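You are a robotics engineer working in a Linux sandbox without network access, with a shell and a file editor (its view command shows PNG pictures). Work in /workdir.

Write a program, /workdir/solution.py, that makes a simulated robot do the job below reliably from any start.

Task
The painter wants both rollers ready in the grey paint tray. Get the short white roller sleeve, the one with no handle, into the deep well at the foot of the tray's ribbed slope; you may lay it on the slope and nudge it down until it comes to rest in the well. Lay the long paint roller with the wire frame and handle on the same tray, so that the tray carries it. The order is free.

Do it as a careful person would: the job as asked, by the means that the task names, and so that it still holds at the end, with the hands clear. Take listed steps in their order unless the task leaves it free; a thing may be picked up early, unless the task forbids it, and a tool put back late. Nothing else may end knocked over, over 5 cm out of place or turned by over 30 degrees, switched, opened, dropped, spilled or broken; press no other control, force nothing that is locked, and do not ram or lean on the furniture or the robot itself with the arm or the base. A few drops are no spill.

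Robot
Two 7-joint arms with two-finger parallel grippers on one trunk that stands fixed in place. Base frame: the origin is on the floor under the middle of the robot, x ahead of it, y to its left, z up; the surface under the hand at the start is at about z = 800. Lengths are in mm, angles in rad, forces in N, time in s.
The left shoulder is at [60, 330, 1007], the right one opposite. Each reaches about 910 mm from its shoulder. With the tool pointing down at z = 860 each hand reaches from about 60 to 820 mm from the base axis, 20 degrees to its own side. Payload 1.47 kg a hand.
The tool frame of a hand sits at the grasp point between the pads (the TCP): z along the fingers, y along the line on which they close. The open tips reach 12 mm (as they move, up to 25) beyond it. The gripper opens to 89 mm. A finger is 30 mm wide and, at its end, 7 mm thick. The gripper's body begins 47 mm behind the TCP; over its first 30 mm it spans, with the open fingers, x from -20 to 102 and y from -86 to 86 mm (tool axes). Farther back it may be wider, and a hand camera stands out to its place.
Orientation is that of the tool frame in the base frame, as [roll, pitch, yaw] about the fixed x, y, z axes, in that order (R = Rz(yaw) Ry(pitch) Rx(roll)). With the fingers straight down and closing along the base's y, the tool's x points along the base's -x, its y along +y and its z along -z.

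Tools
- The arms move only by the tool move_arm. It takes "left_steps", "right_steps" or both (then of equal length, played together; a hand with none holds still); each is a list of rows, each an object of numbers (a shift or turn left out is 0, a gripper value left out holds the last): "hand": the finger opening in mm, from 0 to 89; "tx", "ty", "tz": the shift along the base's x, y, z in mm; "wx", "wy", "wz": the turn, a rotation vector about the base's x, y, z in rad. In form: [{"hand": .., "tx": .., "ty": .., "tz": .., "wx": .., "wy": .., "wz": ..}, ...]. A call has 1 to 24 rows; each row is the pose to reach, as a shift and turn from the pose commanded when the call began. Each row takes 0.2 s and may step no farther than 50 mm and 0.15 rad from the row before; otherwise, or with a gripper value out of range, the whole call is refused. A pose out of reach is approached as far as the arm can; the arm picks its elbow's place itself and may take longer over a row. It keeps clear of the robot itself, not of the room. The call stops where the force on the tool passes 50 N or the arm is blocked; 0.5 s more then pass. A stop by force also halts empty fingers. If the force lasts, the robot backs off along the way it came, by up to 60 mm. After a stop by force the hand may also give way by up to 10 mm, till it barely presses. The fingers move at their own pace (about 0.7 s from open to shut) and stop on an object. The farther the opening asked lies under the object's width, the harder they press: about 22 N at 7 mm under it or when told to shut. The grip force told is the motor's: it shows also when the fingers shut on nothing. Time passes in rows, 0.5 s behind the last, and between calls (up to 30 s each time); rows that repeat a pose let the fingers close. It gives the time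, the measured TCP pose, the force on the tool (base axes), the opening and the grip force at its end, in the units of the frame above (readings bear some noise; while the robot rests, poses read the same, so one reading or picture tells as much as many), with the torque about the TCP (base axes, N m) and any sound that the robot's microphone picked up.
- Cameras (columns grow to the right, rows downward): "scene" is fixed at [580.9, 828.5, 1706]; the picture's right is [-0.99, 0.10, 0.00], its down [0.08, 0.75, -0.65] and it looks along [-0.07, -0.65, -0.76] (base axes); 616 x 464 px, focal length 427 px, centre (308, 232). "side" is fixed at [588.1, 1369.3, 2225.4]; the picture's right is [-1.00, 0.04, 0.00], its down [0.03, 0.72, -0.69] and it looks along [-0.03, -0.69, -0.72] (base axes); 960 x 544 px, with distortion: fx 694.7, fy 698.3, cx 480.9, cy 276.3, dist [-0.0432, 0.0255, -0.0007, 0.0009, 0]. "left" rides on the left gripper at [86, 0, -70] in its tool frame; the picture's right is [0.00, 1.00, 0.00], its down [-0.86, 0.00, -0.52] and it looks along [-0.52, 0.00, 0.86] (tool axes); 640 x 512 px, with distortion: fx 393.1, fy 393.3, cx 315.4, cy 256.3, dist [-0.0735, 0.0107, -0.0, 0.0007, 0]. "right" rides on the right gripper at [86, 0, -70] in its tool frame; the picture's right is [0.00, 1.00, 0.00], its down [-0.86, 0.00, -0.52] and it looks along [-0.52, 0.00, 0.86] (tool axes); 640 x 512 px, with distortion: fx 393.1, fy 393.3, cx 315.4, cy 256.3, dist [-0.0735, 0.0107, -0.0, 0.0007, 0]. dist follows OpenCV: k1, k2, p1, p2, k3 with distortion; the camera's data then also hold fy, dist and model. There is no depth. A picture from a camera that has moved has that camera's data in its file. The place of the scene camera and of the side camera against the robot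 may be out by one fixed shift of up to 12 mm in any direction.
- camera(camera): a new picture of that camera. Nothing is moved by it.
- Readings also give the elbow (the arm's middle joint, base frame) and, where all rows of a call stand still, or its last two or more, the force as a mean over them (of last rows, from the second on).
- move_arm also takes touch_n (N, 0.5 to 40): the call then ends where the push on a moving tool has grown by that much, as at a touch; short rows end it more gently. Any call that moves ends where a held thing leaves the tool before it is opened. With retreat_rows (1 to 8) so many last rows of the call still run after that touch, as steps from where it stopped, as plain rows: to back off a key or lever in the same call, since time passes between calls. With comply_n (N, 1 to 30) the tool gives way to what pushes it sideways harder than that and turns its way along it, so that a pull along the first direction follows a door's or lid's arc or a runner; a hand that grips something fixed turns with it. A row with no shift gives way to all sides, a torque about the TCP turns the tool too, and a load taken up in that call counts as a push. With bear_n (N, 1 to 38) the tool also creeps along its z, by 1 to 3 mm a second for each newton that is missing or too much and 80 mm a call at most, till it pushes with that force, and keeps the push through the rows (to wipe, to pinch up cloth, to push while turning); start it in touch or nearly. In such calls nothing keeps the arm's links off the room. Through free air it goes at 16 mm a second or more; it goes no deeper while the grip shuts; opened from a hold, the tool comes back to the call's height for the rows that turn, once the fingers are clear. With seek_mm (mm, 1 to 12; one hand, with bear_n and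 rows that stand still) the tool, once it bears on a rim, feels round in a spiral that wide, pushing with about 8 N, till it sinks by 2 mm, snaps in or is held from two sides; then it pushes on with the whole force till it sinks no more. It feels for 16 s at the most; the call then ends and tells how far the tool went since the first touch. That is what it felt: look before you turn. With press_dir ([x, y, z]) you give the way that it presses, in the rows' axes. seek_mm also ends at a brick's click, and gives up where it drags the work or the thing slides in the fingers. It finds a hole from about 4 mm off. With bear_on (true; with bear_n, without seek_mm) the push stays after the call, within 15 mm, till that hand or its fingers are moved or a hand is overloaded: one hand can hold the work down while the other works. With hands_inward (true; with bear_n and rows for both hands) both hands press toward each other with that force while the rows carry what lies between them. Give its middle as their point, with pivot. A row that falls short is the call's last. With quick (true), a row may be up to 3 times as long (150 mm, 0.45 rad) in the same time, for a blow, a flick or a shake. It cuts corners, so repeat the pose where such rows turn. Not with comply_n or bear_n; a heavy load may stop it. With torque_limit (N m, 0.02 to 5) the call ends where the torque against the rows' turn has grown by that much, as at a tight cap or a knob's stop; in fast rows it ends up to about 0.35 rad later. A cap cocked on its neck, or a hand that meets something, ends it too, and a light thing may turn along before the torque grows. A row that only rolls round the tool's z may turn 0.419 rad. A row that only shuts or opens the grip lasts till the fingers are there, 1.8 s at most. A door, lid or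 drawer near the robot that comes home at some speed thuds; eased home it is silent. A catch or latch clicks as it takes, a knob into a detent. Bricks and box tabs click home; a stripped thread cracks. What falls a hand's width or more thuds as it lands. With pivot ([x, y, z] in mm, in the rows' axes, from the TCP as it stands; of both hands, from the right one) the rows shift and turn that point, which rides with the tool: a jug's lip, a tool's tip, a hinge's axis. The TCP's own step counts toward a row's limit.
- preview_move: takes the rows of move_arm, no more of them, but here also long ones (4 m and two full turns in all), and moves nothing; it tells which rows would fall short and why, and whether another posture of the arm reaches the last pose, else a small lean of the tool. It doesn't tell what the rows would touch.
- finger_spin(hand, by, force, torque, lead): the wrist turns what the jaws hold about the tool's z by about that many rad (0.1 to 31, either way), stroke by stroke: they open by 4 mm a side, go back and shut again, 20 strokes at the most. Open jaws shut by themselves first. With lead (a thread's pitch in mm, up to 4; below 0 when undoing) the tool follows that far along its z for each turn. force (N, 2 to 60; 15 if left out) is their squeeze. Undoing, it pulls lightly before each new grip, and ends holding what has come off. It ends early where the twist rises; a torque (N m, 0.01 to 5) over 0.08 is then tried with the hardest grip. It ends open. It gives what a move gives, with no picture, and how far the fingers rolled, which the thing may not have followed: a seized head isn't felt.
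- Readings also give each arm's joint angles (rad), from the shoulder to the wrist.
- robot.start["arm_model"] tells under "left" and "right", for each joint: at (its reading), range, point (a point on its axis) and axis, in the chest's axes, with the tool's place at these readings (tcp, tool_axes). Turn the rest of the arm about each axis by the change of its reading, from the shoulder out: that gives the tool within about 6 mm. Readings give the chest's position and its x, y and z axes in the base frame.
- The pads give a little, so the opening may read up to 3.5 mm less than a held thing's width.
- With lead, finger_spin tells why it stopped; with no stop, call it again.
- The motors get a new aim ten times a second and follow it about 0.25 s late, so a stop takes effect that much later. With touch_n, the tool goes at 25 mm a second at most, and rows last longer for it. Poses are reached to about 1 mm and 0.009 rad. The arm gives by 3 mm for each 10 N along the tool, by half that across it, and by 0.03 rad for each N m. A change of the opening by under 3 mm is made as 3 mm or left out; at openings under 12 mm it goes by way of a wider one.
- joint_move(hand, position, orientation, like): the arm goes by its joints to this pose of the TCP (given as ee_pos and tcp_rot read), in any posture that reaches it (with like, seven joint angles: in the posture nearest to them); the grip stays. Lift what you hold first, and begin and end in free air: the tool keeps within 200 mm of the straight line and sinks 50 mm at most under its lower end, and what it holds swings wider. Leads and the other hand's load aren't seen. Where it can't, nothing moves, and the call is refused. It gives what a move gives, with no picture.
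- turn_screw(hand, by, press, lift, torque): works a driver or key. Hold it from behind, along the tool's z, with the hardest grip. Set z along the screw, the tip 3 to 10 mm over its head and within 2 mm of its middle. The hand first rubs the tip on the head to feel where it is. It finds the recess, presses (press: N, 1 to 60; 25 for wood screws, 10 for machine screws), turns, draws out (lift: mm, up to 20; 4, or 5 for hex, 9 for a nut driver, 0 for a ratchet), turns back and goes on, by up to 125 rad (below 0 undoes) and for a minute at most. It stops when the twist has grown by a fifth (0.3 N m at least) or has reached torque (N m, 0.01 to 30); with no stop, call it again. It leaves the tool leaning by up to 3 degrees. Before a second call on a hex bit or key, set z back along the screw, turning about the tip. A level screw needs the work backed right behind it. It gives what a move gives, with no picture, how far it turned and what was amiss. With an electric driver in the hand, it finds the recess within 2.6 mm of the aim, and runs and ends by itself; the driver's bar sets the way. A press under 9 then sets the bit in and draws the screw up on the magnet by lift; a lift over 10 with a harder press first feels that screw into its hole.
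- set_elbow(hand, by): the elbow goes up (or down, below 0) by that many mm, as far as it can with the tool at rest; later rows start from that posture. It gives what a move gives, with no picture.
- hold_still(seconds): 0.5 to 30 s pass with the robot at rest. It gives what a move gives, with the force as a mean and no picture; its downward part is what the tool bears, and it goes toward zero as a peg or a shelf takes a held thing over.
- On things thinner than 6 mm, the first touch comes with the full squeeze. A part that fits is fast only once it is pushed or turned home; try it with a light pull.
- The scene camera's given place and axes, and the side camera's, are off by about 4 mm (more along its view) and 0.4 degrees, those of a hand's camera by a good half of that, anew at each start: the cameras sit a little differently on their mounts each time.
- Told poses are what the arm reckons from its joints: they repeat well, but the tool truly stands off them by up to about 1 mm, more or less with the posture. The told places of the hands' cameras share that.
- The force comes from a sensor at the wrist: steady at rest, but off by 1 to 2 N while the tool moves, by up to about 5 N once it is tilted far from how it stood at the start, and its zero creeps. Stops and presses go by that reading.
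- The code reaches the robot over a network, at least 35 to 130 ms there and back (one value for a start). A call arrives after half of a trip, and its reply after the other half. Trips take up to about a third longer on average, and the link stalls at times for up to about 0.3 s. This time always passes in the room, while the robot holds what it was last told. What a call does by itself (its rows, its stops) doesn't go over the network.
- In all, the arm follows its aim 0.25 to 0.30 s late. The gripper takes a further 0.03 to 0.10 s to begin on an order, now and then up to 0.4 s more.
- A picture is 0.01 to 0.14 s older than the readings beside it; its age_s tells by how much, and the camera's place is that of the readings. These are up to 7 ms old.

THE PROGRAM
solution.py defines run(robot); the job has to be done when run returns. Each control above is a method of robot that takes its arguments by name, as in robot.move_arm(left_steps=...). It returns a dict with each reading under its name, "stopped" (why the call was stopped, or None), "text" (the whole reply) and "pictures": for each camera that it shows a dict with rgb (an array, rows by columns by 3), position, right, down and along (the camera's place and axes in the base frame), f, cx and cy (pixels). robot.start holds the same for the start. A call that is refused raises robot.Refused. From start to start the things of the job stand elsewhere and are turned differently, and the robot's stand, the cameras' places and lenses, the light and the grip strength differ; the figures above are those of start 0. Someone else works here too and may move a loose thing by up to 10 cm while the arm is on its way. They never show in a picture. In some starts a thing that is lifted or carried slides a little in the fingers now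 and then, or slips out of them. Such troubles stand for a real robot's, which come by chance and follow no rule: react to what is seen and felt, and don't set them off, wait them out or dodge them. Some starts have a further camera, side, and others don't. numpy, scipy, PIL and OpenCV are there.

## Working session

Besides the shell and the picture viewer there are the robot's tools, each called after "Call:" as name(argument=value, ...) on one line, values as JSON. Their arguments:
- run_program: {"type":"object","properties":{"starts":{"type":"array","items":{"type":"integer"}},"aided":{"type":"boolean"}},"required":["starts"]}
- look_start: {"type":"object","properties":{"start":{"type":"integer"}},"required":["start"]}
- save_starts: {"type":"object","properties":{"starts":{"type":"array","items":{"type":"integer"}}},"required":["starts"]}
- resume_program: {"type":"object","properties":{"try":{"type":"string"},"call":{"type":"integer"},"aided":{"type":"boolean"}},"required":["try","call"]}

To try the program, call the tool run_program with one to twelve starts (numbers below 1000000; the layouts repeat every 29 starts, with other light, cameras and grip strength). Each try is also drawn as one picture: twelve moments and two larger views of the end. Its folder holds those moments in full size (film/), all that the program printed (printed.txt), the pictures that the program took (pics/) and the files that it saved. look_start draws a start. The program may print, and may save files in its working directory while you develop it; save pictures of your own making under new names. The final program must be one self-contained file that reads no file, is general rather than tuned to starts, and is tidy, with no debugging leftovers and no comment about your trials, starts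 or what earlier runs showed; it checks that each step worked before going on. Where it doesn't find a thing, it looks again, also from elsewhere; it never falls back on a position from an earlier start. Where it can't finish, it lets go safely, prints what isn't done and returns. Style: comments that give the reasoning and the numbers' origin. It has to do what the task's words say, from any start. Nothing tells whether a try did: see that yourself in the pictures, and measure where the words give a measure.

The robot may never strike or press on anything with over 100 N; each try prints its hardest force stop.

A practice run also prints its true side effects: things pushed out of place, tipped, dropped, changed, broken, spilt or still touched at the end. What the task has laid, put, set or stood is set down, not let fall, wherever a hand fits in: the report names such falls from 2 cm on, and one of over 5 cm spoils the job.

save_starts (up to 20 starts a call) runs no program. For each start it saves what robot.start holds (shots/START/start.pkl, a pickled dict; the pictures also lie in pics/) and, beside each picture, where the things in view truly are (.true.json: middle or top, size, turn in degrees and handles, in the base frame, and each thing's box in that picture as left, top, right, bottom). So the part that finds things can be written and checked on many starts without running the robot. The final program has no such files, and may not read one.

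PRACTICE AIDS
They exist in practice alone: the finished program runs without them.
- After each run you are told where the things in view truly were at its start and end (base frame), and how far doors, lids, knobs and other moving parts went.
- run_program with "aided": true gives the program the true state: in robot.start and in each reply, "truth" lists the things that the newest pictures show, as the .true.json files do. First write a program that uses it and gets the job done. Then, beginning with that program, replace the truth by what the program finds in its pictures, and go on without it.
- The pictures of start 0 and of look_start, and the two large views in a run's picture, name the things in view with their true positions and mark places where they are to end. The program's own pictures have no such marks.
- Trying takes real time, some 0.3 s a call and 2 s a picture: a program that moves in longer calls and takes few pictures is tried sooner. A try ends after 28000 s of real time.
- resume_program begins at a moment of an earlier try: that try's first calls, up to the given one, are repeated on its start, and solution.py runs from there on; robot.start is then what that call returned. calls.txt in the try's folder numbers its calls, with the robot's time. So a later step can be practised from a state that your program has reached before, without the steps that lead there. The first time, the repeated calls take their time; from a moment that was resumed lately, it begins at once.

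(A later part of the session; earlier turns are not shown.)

```bash
cd /workdir; cat src/p1_see.py
```

```text
"""Put the short roller sleeve into the paint tray's well and lay the long roller on the tray.

The sleeve stands beyond the left arm's reach and the well may lie beyond the right arm's, so
the right hand lifts the sleeve and hands it over; the left hand lays it on the well's floor.
The left hand then lays the long roller's head on the ribbed slope, its handle on the rim.
Things are found by fitting their outlines to the hand cameras' pictures. Every step is checked
by sight or touch, and after a miss or a slip the thing is looked for anew.

Lengths are in mm and angles in rad, in the base frame unless a name says otherwise.
"""
from collections import namedtuple
from itertools import product

import cv2
import numpy as np
from scipy.spatial.transform import Rotation

BENCH = 800.0

# Sizes of the things, measured in pictures.
Size = namedtuple("Size", "radius length")
SLEEVE = Size(20.0, 100.0)
HEAD = Size(29.0, 230.0)
GRIP = Size(16.0, 80.0)          # the black part of the long roller's handle
GRIP_AT = 215.0                  # from the head's axis to the middle of that part
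COLLAR_AT = 160.0                # ... to the yellow collar in front of it
WIRE_AT = 101.0                  # ... to the straight wire, a finger clear of its bend
HANDLE_END = 272.0
FLAT_INCLINE = -0.056            # the handle is thinner than the head: it dips on a flat top

# The tray's frame: origin in its middle, x from the well up the slope.
TRAY_HALF = np.array([170.0, 140.0])
RIM_Z, RIM_WIDTH = 865.0, 8.0
WELL_Z = 804.0
WELL_X, WELL_HALF_Y = (-149.0, -55.0), 115.0
RIB_PITCH, RIB_SWEEP = 16.0, 0.18

UP = np.array([0.0, 0.0, 1.0])
Pose = namedtuple("Pose", "p R")
Cylinder = namedtuple("Cylinder", "centre axis")
Roller = namedtuple("Roller", "centre axis out shift")   # out: toward the handle, which is
                                                         # set off along the axis by shift


def unit(v):
    return v / (np.linalg.norm(v, axis=-1, keepdims=True) + 1e-9)


def dot(a, b):
    return np.sum(a * b, axis=-1, keepdims=True)


def turned(rotvec):
    return Rotation.from_rotvec(rotvec).as_matrix()


def level(angle):
    """Level unit vectors with these headings."""
    angle = np.asarray(angle, float)
    return np.stack([np.cos(angle), np.sin(angle), np.zeros_like(angle)], -1)


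def ramp(x, low, high):
    return np.clip((x - low) / (high - low), 0.0, 1.0)


def slope_z(x):
    """Height of the ribbed slope at x in the tray's frame."""
    return 831.0 + 0.15 * x


class Tray(namedtuple("Tray", "x y yaw")):
    """Place of the tray. Its frame keeps the base frame's z."""

    def to_base(self, points):
        return np.asarray(points, float) @ turned(UP * self.yaw).T + [self.x, self.y, 0.0]

    def to_own(self, points):
        return (np.asarray(points, float) - [self.x, self.y, 0.0]) @ turned(UP * self.yaw)


# ---------------------------------------------------------------------------------- pictures

def log_colours(picture):
    rgb = cv2.GaussianBlur(picture["rgb"].astype(np.float32), (0, 0), 0.8)
    red, green, blue = cv2.split(np.log(rgb + 2.0))
    return red - blue, red - green, blue


def wood_colour(picture):
    """The bench's colour in this camera: the reference that takes out light and colour cast."""
    warm, tint, blue = log_colours(picture)
    wood = (warm > 0.45) & (warm < 1.1) & (blue > np.log(25.0))
    if wood.mean() < 0.02:
        return 0.7, 0.27, np.log(55.0)      # a usual bench
    return [float(np.median(channel[wood])) for channel in (warm, tint, blue)]


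class View:
    """One picture, with its camera model and the colour maps that the finders read."""

    def __init__(self, picture, wood, hidden=()):
        self.picture = picture
        self.position = np.asarray(picture["position"], float)
        self.axes = np.array([picture["right"], picture["down"], picture["along"]], float)
        warm, tint, blue = (c - w for c, w in zip(log_colours(picture), wood))
        # Against the wood, white and grey are 0.5 less warm and yellow 0.4 warmer. Wood, white
        # and grey lie on one line of tint against warmth; yellow is 0.2 off it.
        tint = tint - 0.38 * warm
        self.warm, self.blue = warm, blue
        self.neutral = ramp(-warm, 0.2, 0.38) * ramp(-np.abs(tint), -0.14, -0.08)
        self.yellow = ramp(warm, 0.05, 0.22) * ramp(-tint, 0.06, 0.13)
        self.white = blue - 0.5 * warm          # wood 0, tray 0.75, fleece 1.1
        self.black = -(blue + np.maximum(warm, -0.2))
        self.clear = np.ones(blue.shape, np.float32)
        for corners in hidden:
            hull = cv2.convexHull(np.clip(self.project(corners), -3e3, 3e3).astype(np.int32))
            cv2.fillConvexPoly(self.clear, hull, 0.0)

    def project(self, points):
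        local = (points - self.position) @ self.axes.T
        depth = np.maximum(local[..., 2], 5.0)
        x, y = local[..., 0] / depth, local[..., 1] / depth
        k1, k2, p1, p2, k3 = self.picture.get("dist", [0.0] * 5)
        r2 = np.minimum(x * x + y * y, 2.0)     # the lens model holds only near the picture
        gain = 1.0 + r2 * (k1 + r2 * (k2 + r2 * k3))
        u = x * gain + 2 * p1 * x * y + p2 * (r2 + 2 * x * x)
        v = y * gain + 2 * p2 * x * y + p1 * (r2 + 2 * y * y)
        f = self.picture["f"]
        return np.stack([self.picture["cx"] + f * u,
                         self.picture["cy"] + self.picture.get("fy", f) * v], -1)

    def read(self, uv, *maps):
        """The maps' values at these pixels; 0 outside the picture."""
        flat = uv.reshape(-1, 2).astype(np.float32)
        grid = np.concatenate([flat, np.zeros((1024 - len(flat) % 1024, 2), np.float32)])
        grid = grid.reshape(-1, 1024, 2)
        return [cv2.remap(m, grid, None, cv2.INTER_LINEAR).ravel()[:len(flat)]
                .reshape(uv.shape[:-1]) for m in maps]

    def at(self, points, *maps):
        return self.read(self.project(points), *maps)


# ------------------------------------------------------------------------------ edge fitting

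def find_edges(view, points, tangents, reach):
    """Look across a model's outline, `reach` mm either way, for a fall in whiteness.

    Returns the outline's pixels and normals, each edge's offset in pixels, whether it is
    distinct, and whether the place could be seen.
    """
    uv = view.project(points)
    along = unit(view.project(points + tangents) - uv)
    normals = np.stack([along[:, 1], -along[:, 0]], -1)
    per_mm = view.picture["f"] / np.linalg.norm(points - view.position, axis=1)
    steps = np.linspace(-1.25, 1.25, 31)
    offsets = np.maximum(reach * per_mm, 4.0)[:, None] * steps
    clear, white = view.read(uv[:, None] + offsets[..., None] * normals[:, None], view.clear, view.white)
    steepness = white[:, 2:-4] - white[:, 4:-2]
    best = np.argmax(steepness * (1.0 - 0.5 * steps[3:-3] ** 2), axis=1)    # near edges first
    rows = np.arange(len(points))
    seen = clear.min(axis=1) > 0.99
    distinct = seen & (white[rows, best] - white[rows, best + 6] > 0.06) & (0 < best) & (best < 24)
    return uv, normals, offsets[rows, best + 3], distinct, seen


def fit_outline(views, outline, spread, reaches):
    """Move a model until its outline lies on the pictures' edges (robust Gauss-Newton).

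    outline(change, view) gives 3-D points and tangents for a change of the model's parameters;
    `spread` tells how far each is expected to change. Returns the change and, for each view,
    which points were seen and which lie on an edge.
    """
    spread = np.asarray(spread, float)
    change = np.zeros(len(spread))
    for reach in reaches:
        rows, gaps = [np.diag(1.0 / spread)], [-change / spread]
        for view in views:
            points, tangents = outline(change, view)
            uv, normals, offset, distinct, _ = find_edges(view, points, tangents, reach)
            slopes = [dot(view.project(outline(change + d, view)[0]) - uv, normals)[:, 0] / d.sum()
                      for d in np.diag(spread * 1e-3)]
            noise = edge_noise(view, points)[distinct]
            rows.append(np.array(slopes).T[distinct] / noise[:, None])
            gaps.append(offset[distinct] / noise)
        rows, gaps = np.vstack(rows), np.concatenate(gaps)
        weight = np.ones(len(gaps))
        for _ in range(6):
            step = np.linalg.lstsq(rows * weight[:, None], gaps * weight, rcond=None)[0]
            weight = 1.0 / np.sqrt(1.0 + (rows @ step - gaps) ** 2)
            weight[:len(spread)] = 1.0
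        change = change + step
    support = []
    for view in views:
        points, tangents = outline(change, view)
        _, _, offset, distinct, seen = find_edges(view, points, tangents, 5.0)
        support.append((seen, distinct & (np.abs(offset) < 1.5 * edge_noise(view, points))))
    return change, support


def edge_noise(view, points):
    """In pixels: one pixel of blur, and 1 mm for the camera's mount and rounded edges."""
    return 1.0 + view.picture["f"] / np.linalg.norm(points - view.position, axis=1)


# --------------------------------------------------------------------------------- cylinders

def silhouette(view, centre, axis, radius, length, count):
    """Points and tangents round the outline of cylinders (arrays ... x 3) as the view sees them.

    There are `count` points on each of: one side, one end, the other side, the other end.
    """
    centre, axis = centre[..., None, :], axis[..., None, :]
    sight = centre - view.position
    ahead = dot(sight, axis)
    away = sight - ahead * axis
    grazing = np.arcsin(np.minimum(radius / (np.linalg.norm(away, axis=-1, keepdims=True) + 1e-9), 0.95))
    away = unit(away)
    side = np.cross(axis, away)
    share = ((np.arange(count) + 0.5) / count * 2.0 - 1.0)[:, None]
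    points, tangents = [], []
    for sign in (1.0, -1.0):
        points.append(centre + sign * share * 0.46 * length * axis
                      + radius * (sign * np.cos(grazing) * side - np.sin(grazing) * away))
        tangents.append(np.broadcast_to(sign * axis, points[-1].shape))
        # Of an end that faces the camera the far arc is outline, else the near one.
        far = np.where(sign * ahead + length / 2 < 0, 1.0, -1.0)
        angle = share * 0.85 * (np.pi / 2 + far * grazing)
        points.append(centre + sign * length / 2 * axis
                      + radius * (far * np.cos(angle) * away - sign * np.sin(angle) * side))
        tangents.append(-far * np.sin(angle) * away - sign * np.cos(angle) * side)
    return np.concatenate(points, -2), np.concatenate(tangents, -2)


def contrast(view, centres, axes, size, margin, channel):
    """For each cylinder and outline part, 0 to 1: neutral inside, and `channel` higher than outside."""
    inner = silhouette(view, centres, axes, size.radius - margin, size.length - 2 * margin, 4)[0]
    outer = silhouette(view, centres, axes, size.radius + margin, size.length + 2 * margin, 4)[0]
    inside, neutral, clear = view.at(inner, channel, view.neutral, view.clear)
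    outside, clear_outside = view.at(outer, channel, view.clear)
    seen = clear * clear_outside
    score = np.clip((inside - outside) / 0.3, -0.5, 1.0) * neutral - 0.5 * (1.0 - neutral)
    # What can't be seen counts a little, so that a thing partly in view still ranks.
    return (score * seen + 0.2 * (1.0 - seen)).reshape(len(centres), 4, 4).mean(-1)


def fit_cylinder(views, guess, size, shift=12.0, tilt=0.1):
    """Refine a white cylinder. Returns it and, for each view, the shares seen and confirmed."""
    across = unit(np.cross(guess.axis, UP if abs(guess.axis[2]) < 0.7 else level(0.0)))
    tilts = np.array([across, np.cross(guess.axis, across)])

    def changed(change):
        return Cylinder(guess.centre + change[:3], unit(guess.axis + change[3:] @ tilts))

    change, support = fit_outline(
        views, lambda c, view: silhouette(view, *changed(c), *size, 14),
        [shift] * 3 + [tilt] * 2, (12.0, 8.0, 5.0, 4.0))
    return changed(change), [(seen.mean(), on.sum() / max(seen.sum(), 1)) for seen, on in support]


def fleece_inside(view, cylinder, size):
    """Share of the cylinder's visible flank that is white rather than coloured or dark."""
    toward = view.position - cylinder.centre
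    toward = unit(toward - dot(toward, cylinder.axis) * cylinder.axis)
    side = np.cross(cylinder.axis, toward)
    points = np.array([cylinder.centre + t * size.length * cylinder.axis
                       + size.radius * (np.cos(a) * toward + np.sin(a) * side)
                       for t in np.linspace(-0.42, 0.42, 9) for a in (-0.6, 0.0, 0.6)])
    neutral, blue, clear = view.at(points, view.neutral, view.blue, view.clear)
    return float((neutral * (blue > -0.1) * clear).sum() / max(clear.sum(), 1.0))


def best_cylinders(views, centres, axes, size, margin=6.0, keep=6, tilt=0.1):
    """The best fitting of these cylinders, refined; a list of (quality, cylinder), best first."""
    if not len(centres):
        return []
    score = sum(np.concatenate([contrast(view, centres[i:i + 8000], axes[i:i + 8000], size, margin,
                                         view.white).mean(-1) for i in range(0, len(centres), 8000)])
                for view in views) / len(views)
    found = []
    while len(found) < keep and score.max() > 0.25:
        i = score.argmax()
        alike = (np.linalg.norm(centres - centres[i], axis=1) < 25.0) & (np.abs(axes @ axes[i]) > 0.9)
        score[alike] = 0.0
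        cylinder, shares = fit_cylinder(views, Cylinder(centres[i], axes[i]), size, tilt=tilt)
        quality = np.mean([on * min(1.0, seen / 0.7) * fleece_inside(view, cylinder, size)
                           for view, (seen, on) in zip(views, shares)])
        found.append((quality, cylinder))
    return sorted(found, key=lambda item: -item[0])


def search_bench(views, size, heights, stands, near=None):
    """Cylinders lying at one of the heights, or standing, on the bench or within 140 mm of `near`."""
    low, high = ([150.0, -850.0], [1020.0, 850.0]) if near is None else (near[:2] - 140, near[:2] + 140)
    xy = np.stack(np.meshgrid(*map(np.arange, low, high, (7.0, 7.0))), -1).reshape(-1, 2)
    headings = level(np.linspace(0.0, np.pi, int(size.length / 6.5), endpoint=False))
    poses = [(z, headings) for z in heights]
    if stands:
        poses.append((BENCH + size.length / 2, UP[None]))
    view = views[-1]
    centres, axes = [], []
    for z, directions in poses:
        places = np.column_stack([xy, np.full(len(xy), z)])
        neutral, blue = view.at(places, view.neutral, view.blue)
        places = places[(neutral > 0.5) & (blue > 0.1)]
        centres.append(np.repeat(places, len(directions), 0))
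        axes.append(np.tile(directions, (len(places), 1)))
    centres, axes = np.concatenate(centres), np.concatenate(axes)
    # A quick test spares most of the work: the middle must be whiter than the flanks.
    side = unit(np.cross(axes, centres - view.position)) * (size.radius + 8.0)
    middle, left, right = view.at(np.stack([centres, centres + side, centres - side]), view.white)[0]
    likely = (middle > np.minimum(left, right) + 0.15) & (middle > np.maximum(left, right) - 0.05)
    return best_cylinders(views, centres[likely], axes[likely], size)


def find_handle(views, head, inclines):
    """Complete a roller's head by its handle, black with a yellow collar. Returns (score, roller)."""
    across = unit(np.cross(head.axis, UP))
    above = np.cross(across, head.axis)
    side, incline, shift = np.array(list(product((1, -1), inclines, np.arange(-14.0, 15.0, 2.0)))).T
    outs = (side * np.cos(incline))[:, None] * across + np.sin(incline)[:, None] * above
    roots = head.centre + shift[:, None] * head.axis
    score = 0.0
    for view in views:
        grip = sum(contrast(view, roots + GRIP_AT * outs, outs, GRIP, margin, view.black)[:, ::2].mean(-1)
                   for margin in (2.5, 5.0)) / 2
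        collar = (roots + COLLAR_AT * outs)[:, None] + np.linspace(-9, 9, 5)[:, None] * head.axis
        score = score + (grip + view.at(collar, view.yellow)[0].mean(-1)) / (2 * len(views))
    # The score's top is flat: take its middle, not its first point.
    top = (score > score.max() - 0.04) & (side == side[score.argmax()])
    return score.max(), Roller(*head, unit(outs[top].mean(0)), shift[top].mean())


# -------------------------------------------------------------------------------------- tray

def rim_outline(tray):
    """Points and tangents on the rim's outer and inner edge, short of its rounded corners."""
    points, tangents = [], []
    for inset, z, way in ((1.0, RIM_Z - 3.0, -1.0), (RIM_WIDTH, RIM_Z - 1.0, 1.0)):
        for k, sign in product((0, 1), (1.0, -1.0)):
            side = np.full((24, 3), z)
            side[:, k] = sign * (TRAY_HALF[k] - inset)
            side[:, 1 - k] = np.linspace(-1, 1, 24) * (TRAY_HALF[1 - k] - 25.0)
            points.append(side)
            # The rim is whiter than what lies on either side of it.
            tangents.append(np.tile(way * np.cross(UP, sign * np.eye(3)[k]), (24, 1)))
    return tray.to_base(np.vstack(points)), np.vstack(tangents) @ turned(UP * tray.yaw).T


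def fit_tray(views, guess, reaches=(12.0, 8.0, 5.0, 4.0)):
    """Refine the tray's place. Returns (quality, tray); it takes an end and a side to fix it."""
    change, support = fit_outline(
        views, lambda c, view: rim_outline(Tray(*(np.array(guess) + c))), [10.0, 10.0, 0.05], reaches)
    on = np.max([on for _, on in support], axis=0).reshape(2, 2, 2, -1).mean(-1)
    return float(on.mean(axis=(0, 2)).min()), Tray(*(np.array(guess) + change))


def rib_strength(view, tray):
    """How clearly the slope shows ribs at their pitch: tells the tray's two ends apart."""
    x, y = np.meshgrid(np.arange(36.0, 36.0 + 6 * RIB_PITCH), np.arange(-90.0, 91.0, 3.0))
    swept = x - RIB_SWEEP * np.abs(y)
    blue, clear = view.at(tray.to_base(np.stack([swept, y, slope_z(swept)], -1)), view.blue, view.clear)
    detail = np.clip(np.diff(blue, axis=1), -0.05, 0.05) * (clear[:, 1:] * clear[:, :-1] > 0.99)
    return sum(abs((detail * np.exp(2j * np.pi * k * x[:, 1:] / RIB_PITCH)).mean()) for k in (1, 2, 3))


def search_tray(view, known=None):
    """Find the tray as a grey rectangle on wood. Returns (quality, tray).

    Its ends are told apart by the ribs or, where a roller hides these, by its `known` heading.
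    """
    cell = 5.0
    x, y = np.meshgrid(np.arange(0.0, 1100.0, cell), np.arange(-400.0, 1000.0, cell))
    neutral, blue, clear = view.at(np.stack([x, y, np.full_like(x, RIM_Z - 10.0)], -1),
                                   view.neutral, view.blue, view.clear)
    grey = ((2.0 * neutral * ramp(blue, -0.5, -0.2) - 1.0) * clear).astype(np.float32)
    u, v = np.meshgrid(*[np.arange(-50, 51) * cell] * 2)
    peaks = []
    for yaw in np.radians(np.arange(0.0, 180.0, 3.0)):
        beyond = np.maximum(np.abs(u * np.cos(yaw) + v * np.sin(yaw)) - TRAY_HALF[0],
                            np.abs(v * np.cos(yaw) - u * np.sin(yaw)) - TRAY_HALF[1])
        inside, ring = beyond < 0, (beyond >= 0) & (beyond < 25)
        kernel = (inside / inside.sum() + (inside & (beyond > -25)) / ring.sum() - ring / ring.sum())
        match = cv2.filter2D(grey, -1, kernel.astype(np.float32), borderType=cv2.BORDER_CONSTANT)
        match[(x < 250) | (x > 850)] = -3.0     # beyond lie the floor and the wall, grey too
        peaks.append((match.max(), Tray(x.flat[match.argmax()], y.flat[match.argmax()], yaw)))
    # Seen in part, the tray matches nearly as well crosswise: keep both ways.
    first = max(peaks)[1]
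    second = max(peak for peak in peaks if abs(np.cos(peak[1].yaw - first.yaw)) < 0.5)[1]
    fits = [fit_tray([view], rough, (25.0, 15.0, 8.0, 5.0, 4.0)) for rough in (first, second)]
    fits += [(quality, tray._replace(yaw=tray.yaw - np.pi)) for quality, tray in fits]
    ribs = [rib_strength(view, tray) for _, tray in fits]
    if max(ribs) > 2.5 * sorted(ribs)[-2]:
        return fits[np.argmax(ribs)]
    if known is not None:
        return max(fits, key=lambda fit: np.cos(fit[1].yaw - known.yaw))
    return 0.0, first
```

```bash
cd /workdir; cat src/p2_arm.py; cat dev/wrap.py; cat build.sh
```

```text
# -------------------------------------------------------------------------------------- arms

DOWN = np.diag([-1.0, 1.0, -1.0])           # fingers down, closing along y
CAMERA_AT = np.array([86.0, 0.0, -70.0])    # tool frame
CAMERA_AIM = 0.40       # things this far off the tool's z show well above the fingers
OPEN = 89.0
TRAVEL_Z = 1000.0       # fingertips 25 mm over the tallest thing on the bench, the sander
STRETCH = 636.0         # shoulder to wrist is 649 mm by the arm model; keep the elbow bent


class Mishap(Exception):
    """A step didn't work out; look again and retry."""


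def tip_reach(opening):
    """How far the fingertips reach beyond the TCP: they swing on 55 mm links, from 12 to 25 mm."""
    return np.sqrt(55.0 ** 2 - (opening / 2 - 8.4) ** 2) - 29.5


def shifted(pose, shift):
    return Pose(pose.p + shift, pose.R)


def backed_off(pose, distance):
    return shifted(pose, -distance * pose.R[:, 2])


def chain(outer, inner):
    """A pose given in the frame `outer`, in that frame's parent."""
    return Pose(outer.p + outer.R @ inner.p, outer.R @ inner.R)


def inverse(pose):
    return Pose(-pose.R.T @ pose.p, pose.R.T)


def carried(pose, cylinder):
    """A cylinder given in the frame `pose`, in that frame's parent."""
    return Cylinder(pose.p + pose.R @ cylinder.centre, pose.R @ cylinder.axis)


def axes_from(x, z):
    """Axes with this x, and z as near to the given one as that allows."""
    z = unit(z - dot(z, x) * x)
    return np.column_stack([x, np.cross(z, x), z])


def lean_and_twist(R, near):
    """Split a tool orientation into a twist about the vertical (the one nearest `near`) and a lean."""
    normal = np.cross(-UP, R[:, 2])
    lean = unit(normal) * np.arctan2(np.linalg.norm(normal), -R[2, 2])
    upright = turned(-lean) @ R @ DOWN
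    twist = np.arctan2(upright[1, 0], upright[0, 0])
    return lean, near + (twist - near + np.pi) % (2 * np.pi) - np.pi


class Arm:
    """One arm with its gripper and camera."""

    def __init__(self, robot, side):
        self.robot, self.side = robot, side
        self.sign = 1.0 if side == "left" else -1.0
        self.shoulder = np.array([60.0, 330.0 * self.sign, 1007.0])
        self.reading = robot.start
        self.twist = lean_and_twist(self.pose.R, 0.0)[1]
        self.wood = wood_colour(robot.start["pictures"][side])
        self.load = None        # narrowest and widest opening that mean the thing is still held

    @property
    def pose(self):
        return Pose(np.array(self.reading[self.side + "_ee_pos"], float),
                    Rotation.from_euler("xyz", self.reading[self.side + "_tcp_rot"]).as_matrix())

    @property
    def opening(self):
        return self.reading[self.side + "_opening"]

    def heading(self, point):
        return np.arctan2(point[1] - self.shoulder[1], point[0] - self.shoulder[0])

    def easy_twist(self, point):
        """The twist with the last joint in mid-range: the camera on the side away from the shoulder."""
        return self.sign * np.pi + self.heading(point)

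    def twist_strain(self, pose):
        easy = self.easy_twist(pose.p)
        return abs(lean_and_twist(pose.R, easy)[1] - easy)

    def reaches(self, pose):
        """By the arm model the wrist is 247 mm behind the TCP and 76 mm off the tool's axis."""
        arm = pose.p - 247.0 * pose.R[:, 2] - self.shoulder
        along = arm @ pose.R[:, 2]
        return np.hypot(along, np.linalg.norm(arm - along * pose.R[:, 2]) - 76.0) < STRETCH

    def path(self, start, twist, goal, step, turn_step):
        """Poses and twists on the way to the goal, turning the way that the last joint allows."""
        lean, twist = lean_and_twist(start.R, twist)
        goal_lean, goal_twist = lean_and_twist(goal.R, twist)
        easy = self.easy_twist(goal.p)
        if abs(goal_twist - easy) > np.pi and abs(goal_twist - twist) > 0.5:
            goal_twist = lean_and_twist(goal.R, easy)[1]
        turn = np.linalg.norm(goal_lean - lean) + abs(goal_twist - twist)
        count = int(max(np.linalg.norm(goal.p - start.p) / step, turn / turn_step)) + 1
        way = []
        for share in np.arange(1, count + 1) / count:
            now = twist + share * (goal_twist - twist)
            R = turned(lean + share * (goal_lean - lean)) @ turned(UP * now) @ DOWN
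            way.append((Pose(start.p + share * (goal.p - start.p), R), now))
        return way

    def rows(self, poses):
        """The poses as shifts and turns from where the tool is; the turns run on without a jump."""
        start, rows, last = self.pose, [], np.zeros(3)
        for pose in poses:
            turn = Rotation.from_matrix(pose.R @ start.R.T).as_rotvec()
            last = min(turn, turn - 2 * np.pi * unit(turn), key=lambda w: np.linalg.norm(w - last))
            rows.append(dict(zip(("tx", "ty", "tz", "wx", "wy", "wz"),
                                 map(float, [*(pose.p - start.p), *last]))))
        return rows

    def can_follow(self, poses):
        """Ask the controller whether the arm gets through these poses from where it is."""
        way = [(self.pose, self.twist)]
        for pose in poses:
            way += self.path(*way[-1], pose, 1000.0, 1.0)
        try:
            reply = self.robot.preview_move(**{self.side + "_steps": self.rows([p for p, _ in way[1:]])})
        except self.robot.Refused:
            return False
        return "fall short" not in reply["text"]

    def send(self, rows, **options):
        """Run rows; returns why they stopped, if they did. Notices the loss of a load."""
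        try:
            self.reading = self.robot.move_arm(**{self.side + "_steps": rows}, **options)
        except self.robot.Refused as refusal:
            raise Mishap(f"a move was refused: {refusal}") from refusal
        return self.reading["stopped"]

    def check_load(self):
        if self.load and ("left the tool" in (self.reading["stopped"] or "")
                          or not self.load[0] < self.opening < self.load[1]):
            self.load = None
            raise Mishap(f"the {self.side} hand lost what it held")

    def move(self, goal, opening=None, touch=None):
        """Go to a pose. With `touch` (N) a contact ends the move; returns whether one did."""
        # Rows may step 50 mm and 0.15 rad. A load is moved more gently, a touch in short rows.
        step, turn_step = (10.0, 0.1) if touch else (30.0, 0.1) if self.load else (45.0, 0.13)
        for _ in range(8):
            way = self.path(self.pose, self.twist, goal, step, turn_step)
            part = way[:22]
            rows = self.rows([pose for pose, _ in part])
            if opening is not None:
                rows[0]["hand"] = float(opening)
            stopped = self.send(rows, **({"touch_n": touch} if touch else {}))
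            self.twist = lean_and_twist(self.pose.R, part[len(part) // 2][1])[1]
            self.check_load()
            if stopped and touch:
                return True
            if stopped:
                raise Mishap(f"the {self.side} arm was stopped: {stopped}")
            if len(part) == len(way):
                break
        miss = chain(inverse(goal), self.pose)
        if np.linalg.norm(miss.p) > 6.0 or Rotation.from_matrix(miss.R).magnitude() > 0.06:
            raise Mishap(f"the {self.side} arm fell short of its aim")
        return False

    def lifted(self, pose, height):
        """The pose raised to that height, and drawn toward the shoulder as far as reach demands."""
        pose = Pose(np.append(pose.p[:2], max(height, pose.p[2])), pose.R)
        for _ in range(40):
            if self.reaches(pose):
                break
            pose = shifted(pose, -10.0 * level(self.heading(pose.p)))
        return pose

    def route(self, goal):
        """Poses that lead to the goal over everything on the bench."""
        start = self.pose
        small_turn = Rotation.from_matrix(goal.R @ start.R.T).magnitude() < 0.3
        if small_turn and np.linalg.norm((goal.p - start.p)[:2]) < 30.0:
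            return [goal]
        rise = [self.lifted(start, TRAVEL_Z)] if start.p[2] < TRAVEL_Z - 10.0 else []
        over = [self.lifted(goal, TRAVEL_Z)] if goal.p[2] < TRAVEL_Z - 10.0 else []
        return rise + over + [goal]

    def travel(self, goal, opening=None):
        for pose in self.route(goal):
            self.move(pose, opening)

    def grip(self, narrowest, widest):
        """Shut the fingers; their opening tells whether the thing is between them."""
        self.send([{"hand": 0.0}])
        if not narrowest < self.opening < widest:
            self.release(min(widest + 15.0, OPEN))
            raise Mishap(f"the {self.side} hand didn't get hold")
        self.load = (narrowest, widest)

    def release(self, opening):
        self.load = None
        self.send([{"hand": float(opening)}])

    def view(self):
        """A picture, with the fingers and their links marked as hiding what lies behind."""
        pose, half, tip = self.pose, self.opening / 2, tip_reach(self.opening)
        finger = [(-1.0, tip + 1.0), (9.0, tip + 1.0), (-1.0, -30.0), (20.0, -25.0)]
        links = [(0.0, -24.0), (22.0, -24.0), (-12.0, -55.0), (45.0, -55.0)]
        hidden = [np.array([(x, sign * (half + y), z) for x in (-17.0, 17.0) for y, z in part])
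                  @ pose.R.T + pose.p for sign in (1, -1) for part in (finger, links)]
        return View(self.robot.camera(camera=self.side)["pictures"][self.side], self.wood, hidden)

    def viewpoint(self, target, distance, heading, slant):
        """The pose in which the camera looks at the target along `heading`, `slant` off the vertical."""
        sight = np.sin(slant) * level(heading) - np.cos(slant) * UP
        R = axes_from(np.cos(slant) * level(heading) + np.sin(slant) * UP, sight)
        R = R @ turned([0.0, CAMERA_AIM, 0.0])
        return Pose(target - distance * sight - R @ CAMERA_AT, R)

    def look(self, target, distance, sides=(-1, 1)):
        """Pictures of a place from above, as steeply as the arm reaches; two give its depth."""
        heading = self.heading(target)
        for slant in np.arange(0.0, 1.0, 0.1):
            middle = self.viewpoint(target, distance, heading, slant)
            orbits = [turned(level(heading) * 0.16 * side) for side in sides]
            poses = [Pose(target + orbit @ (middle.p - target), orbit @ middle.R) for orbit in orbits]
            poses = [shifted(pose, UP * max(0.0, TRAVEL_Z - pose.p[2])) for pose in poses]
            if all(self.reaches(pose) for pose in poses):
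                break
        else:
            raise Mishap(f"the {self.side} hand can't look there")
        views = []
        for pose in sorted(poses, key=lambda pose: np.linalg.norm(pose.p - self.pose.p)):
            self.travel(pose, OPEN)
            views.append(self.view())
        return views

    def park(self):
        """Up and on its own side, out of the other arm's way."""
        point = np.array([400.0, 350.0 * self.sign, 1150.0])
        if np.linalg.norm(self.pose.p - point) > 20.0:
            self.travel(Pose(point, turned(UP * self.easy_twist(point)) @ DOWN))


# ======== practice wrapper (not part of the final program)
import pickle as _pk, time as _tm
_run = run
_LOG = []
_ST = {'truth': None, 't': 0}
def _tr():
    out = []
    for t in _ST['truth'] or []:
        if 'centre' in t and t['name'] in ('roller sleeve', 'paint roller', 'paint tray'):
            out.append(f"{t['name'].split()[-1]}{[int(c) for c in t['centre']]}y{t['yaw']:.0f}t{t['tilt']}")
    return ' '.join(out)
def _f(x):
    if isinstance(x, Tray): return f'Tray({x.x:.1f},{x.y:.1f},{np.degrees(x.yaw):.1f})'
    if isinstance(x, np.ndarray): return str(np.round(x, 1 if np.abs(x).max() > 1.5 else 2).tolist()) if x.ndim == 1 else 'z' + _f(x[:, 2]) + 'x' + _f(x[:, 0])
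    if isinstance(x, View): return f'V{x.n}'
    if isinstance(x, (tuple, list)): return '(' + ','.join(_f(y) for y in x) + ')'
    if isinstance(x, (float, np.floating)): return f'{x:.2f}'
    return str(x)
class _Proxy:
    def __init__(s, r): s.r = r; s.start = r.start; s.Refused = r.Refused; s.n = 0
    def __getattr__(s, name):
        def call(**k):
            o = getattr(s.r, name)(**k); s.n += 1
            if 't' in o: _ST['t'] = o['t']
            if name == 'camera':
                _ST['truth'] = o.get('truth'); _ST['n'] = s.n
            if name == 'preview_move' and 'fall short' in o['text']: print('   preview:', o['text'][:200])
            if o.get('stopped'): print(f"   [{s.n}] t={_ST['t']} STOP", o['stopped'][:75], o.get('left_ee_pos'), o.get('right_ee_pos'), o.get('left_opening'), o.get('right_opening'))
            if name == 'move_arm' and any('sound' in kk or 'hear' in kk for kk in o): print('   SOUND', [(kk, o[kk]) for kk in o if 'sound' in kk or 'hear' in kk])
            return o
        return call
_vinit = View.__init__
def _vi(self, picture, wood, hidden=()):
    _vinit(self, picture, wood, hidden); self.n = len(_LOG)
    p = dict(picture); p['rgb'] = cv2.imencode('.png', p['rgb'])[1]
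    _LOG.append(dict(pic=p, wood=wood, hidden=hidden, truth=_ST['truth'], call=_ST.get('n'), t=_ST['t']))
    if _tr() != _ST.get('shown'): print(f'   V{self.n} [{_ST.get("n")}] t={_ST["t"]} truth', _tr()); _ST['shown'] = _tr()
View.__init__ = _vi
def _spy(name, fmt, holder=None):
    f = globals()[name] if holder is None else holder.__dict__[name]
    static = isinstance(f, staticmethod); g = f.__func__ if static else f
    def w(*a, **k):
        t0 = _tm.time(); r = g(*a, **k); print(f'  {name}', fmt(a, r), f'{_tm.time()-t0:.1f}s'); return r
    if holder is None: globals()[name] = w
    else: setattr(holder, name, staticmethod(w) if static else w)
_spy('search_bench', lambda a, r: _f(a[0]) + ' ' + _f(r[:1]) + ' next ' + _f([(q, c.centre.round()) for q, c in r[1:3]]))
_spy('search_tray', lambda a, r: _f(a[0]) + _f(r))
_spy('find_handle', lambda a, r: _f(r))
_spy('choose', lambda a, r: a[0].side + _f(r), Job)
_spy('take', lambda a, r: _f(r) + f' open {a[0].opening}', Job)
_spy('sleeve_in_hand', lambda a, r: a[0].side + _f(a[1]) + '->' + _f(r), Job)
_spy('observe', lambda a, r: _f(r) + _f(fit_tray([r], a[0].tray)) + _f(a[0].tray), Job)
_spy('set_down', lambda a, r: _f(a[1]), Job)
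def run(robot):
    try: _run(_Proxy(robot))
    finally: _pk.dump(_LOG, open('log.pkl', 'wb'))
#!/bin/sh
cd /workdir
cat src/p1_see.py src/p2_arm.py src/p3_job.py > src/sol.py
if [ "$1" = final ]; then cp src/sol.py solution.py; else cat src/sol.py dev/wrap.py $1 > solution.py; fi
python3 -c "import ast;ast.parse(open('solution.py').read())"
```

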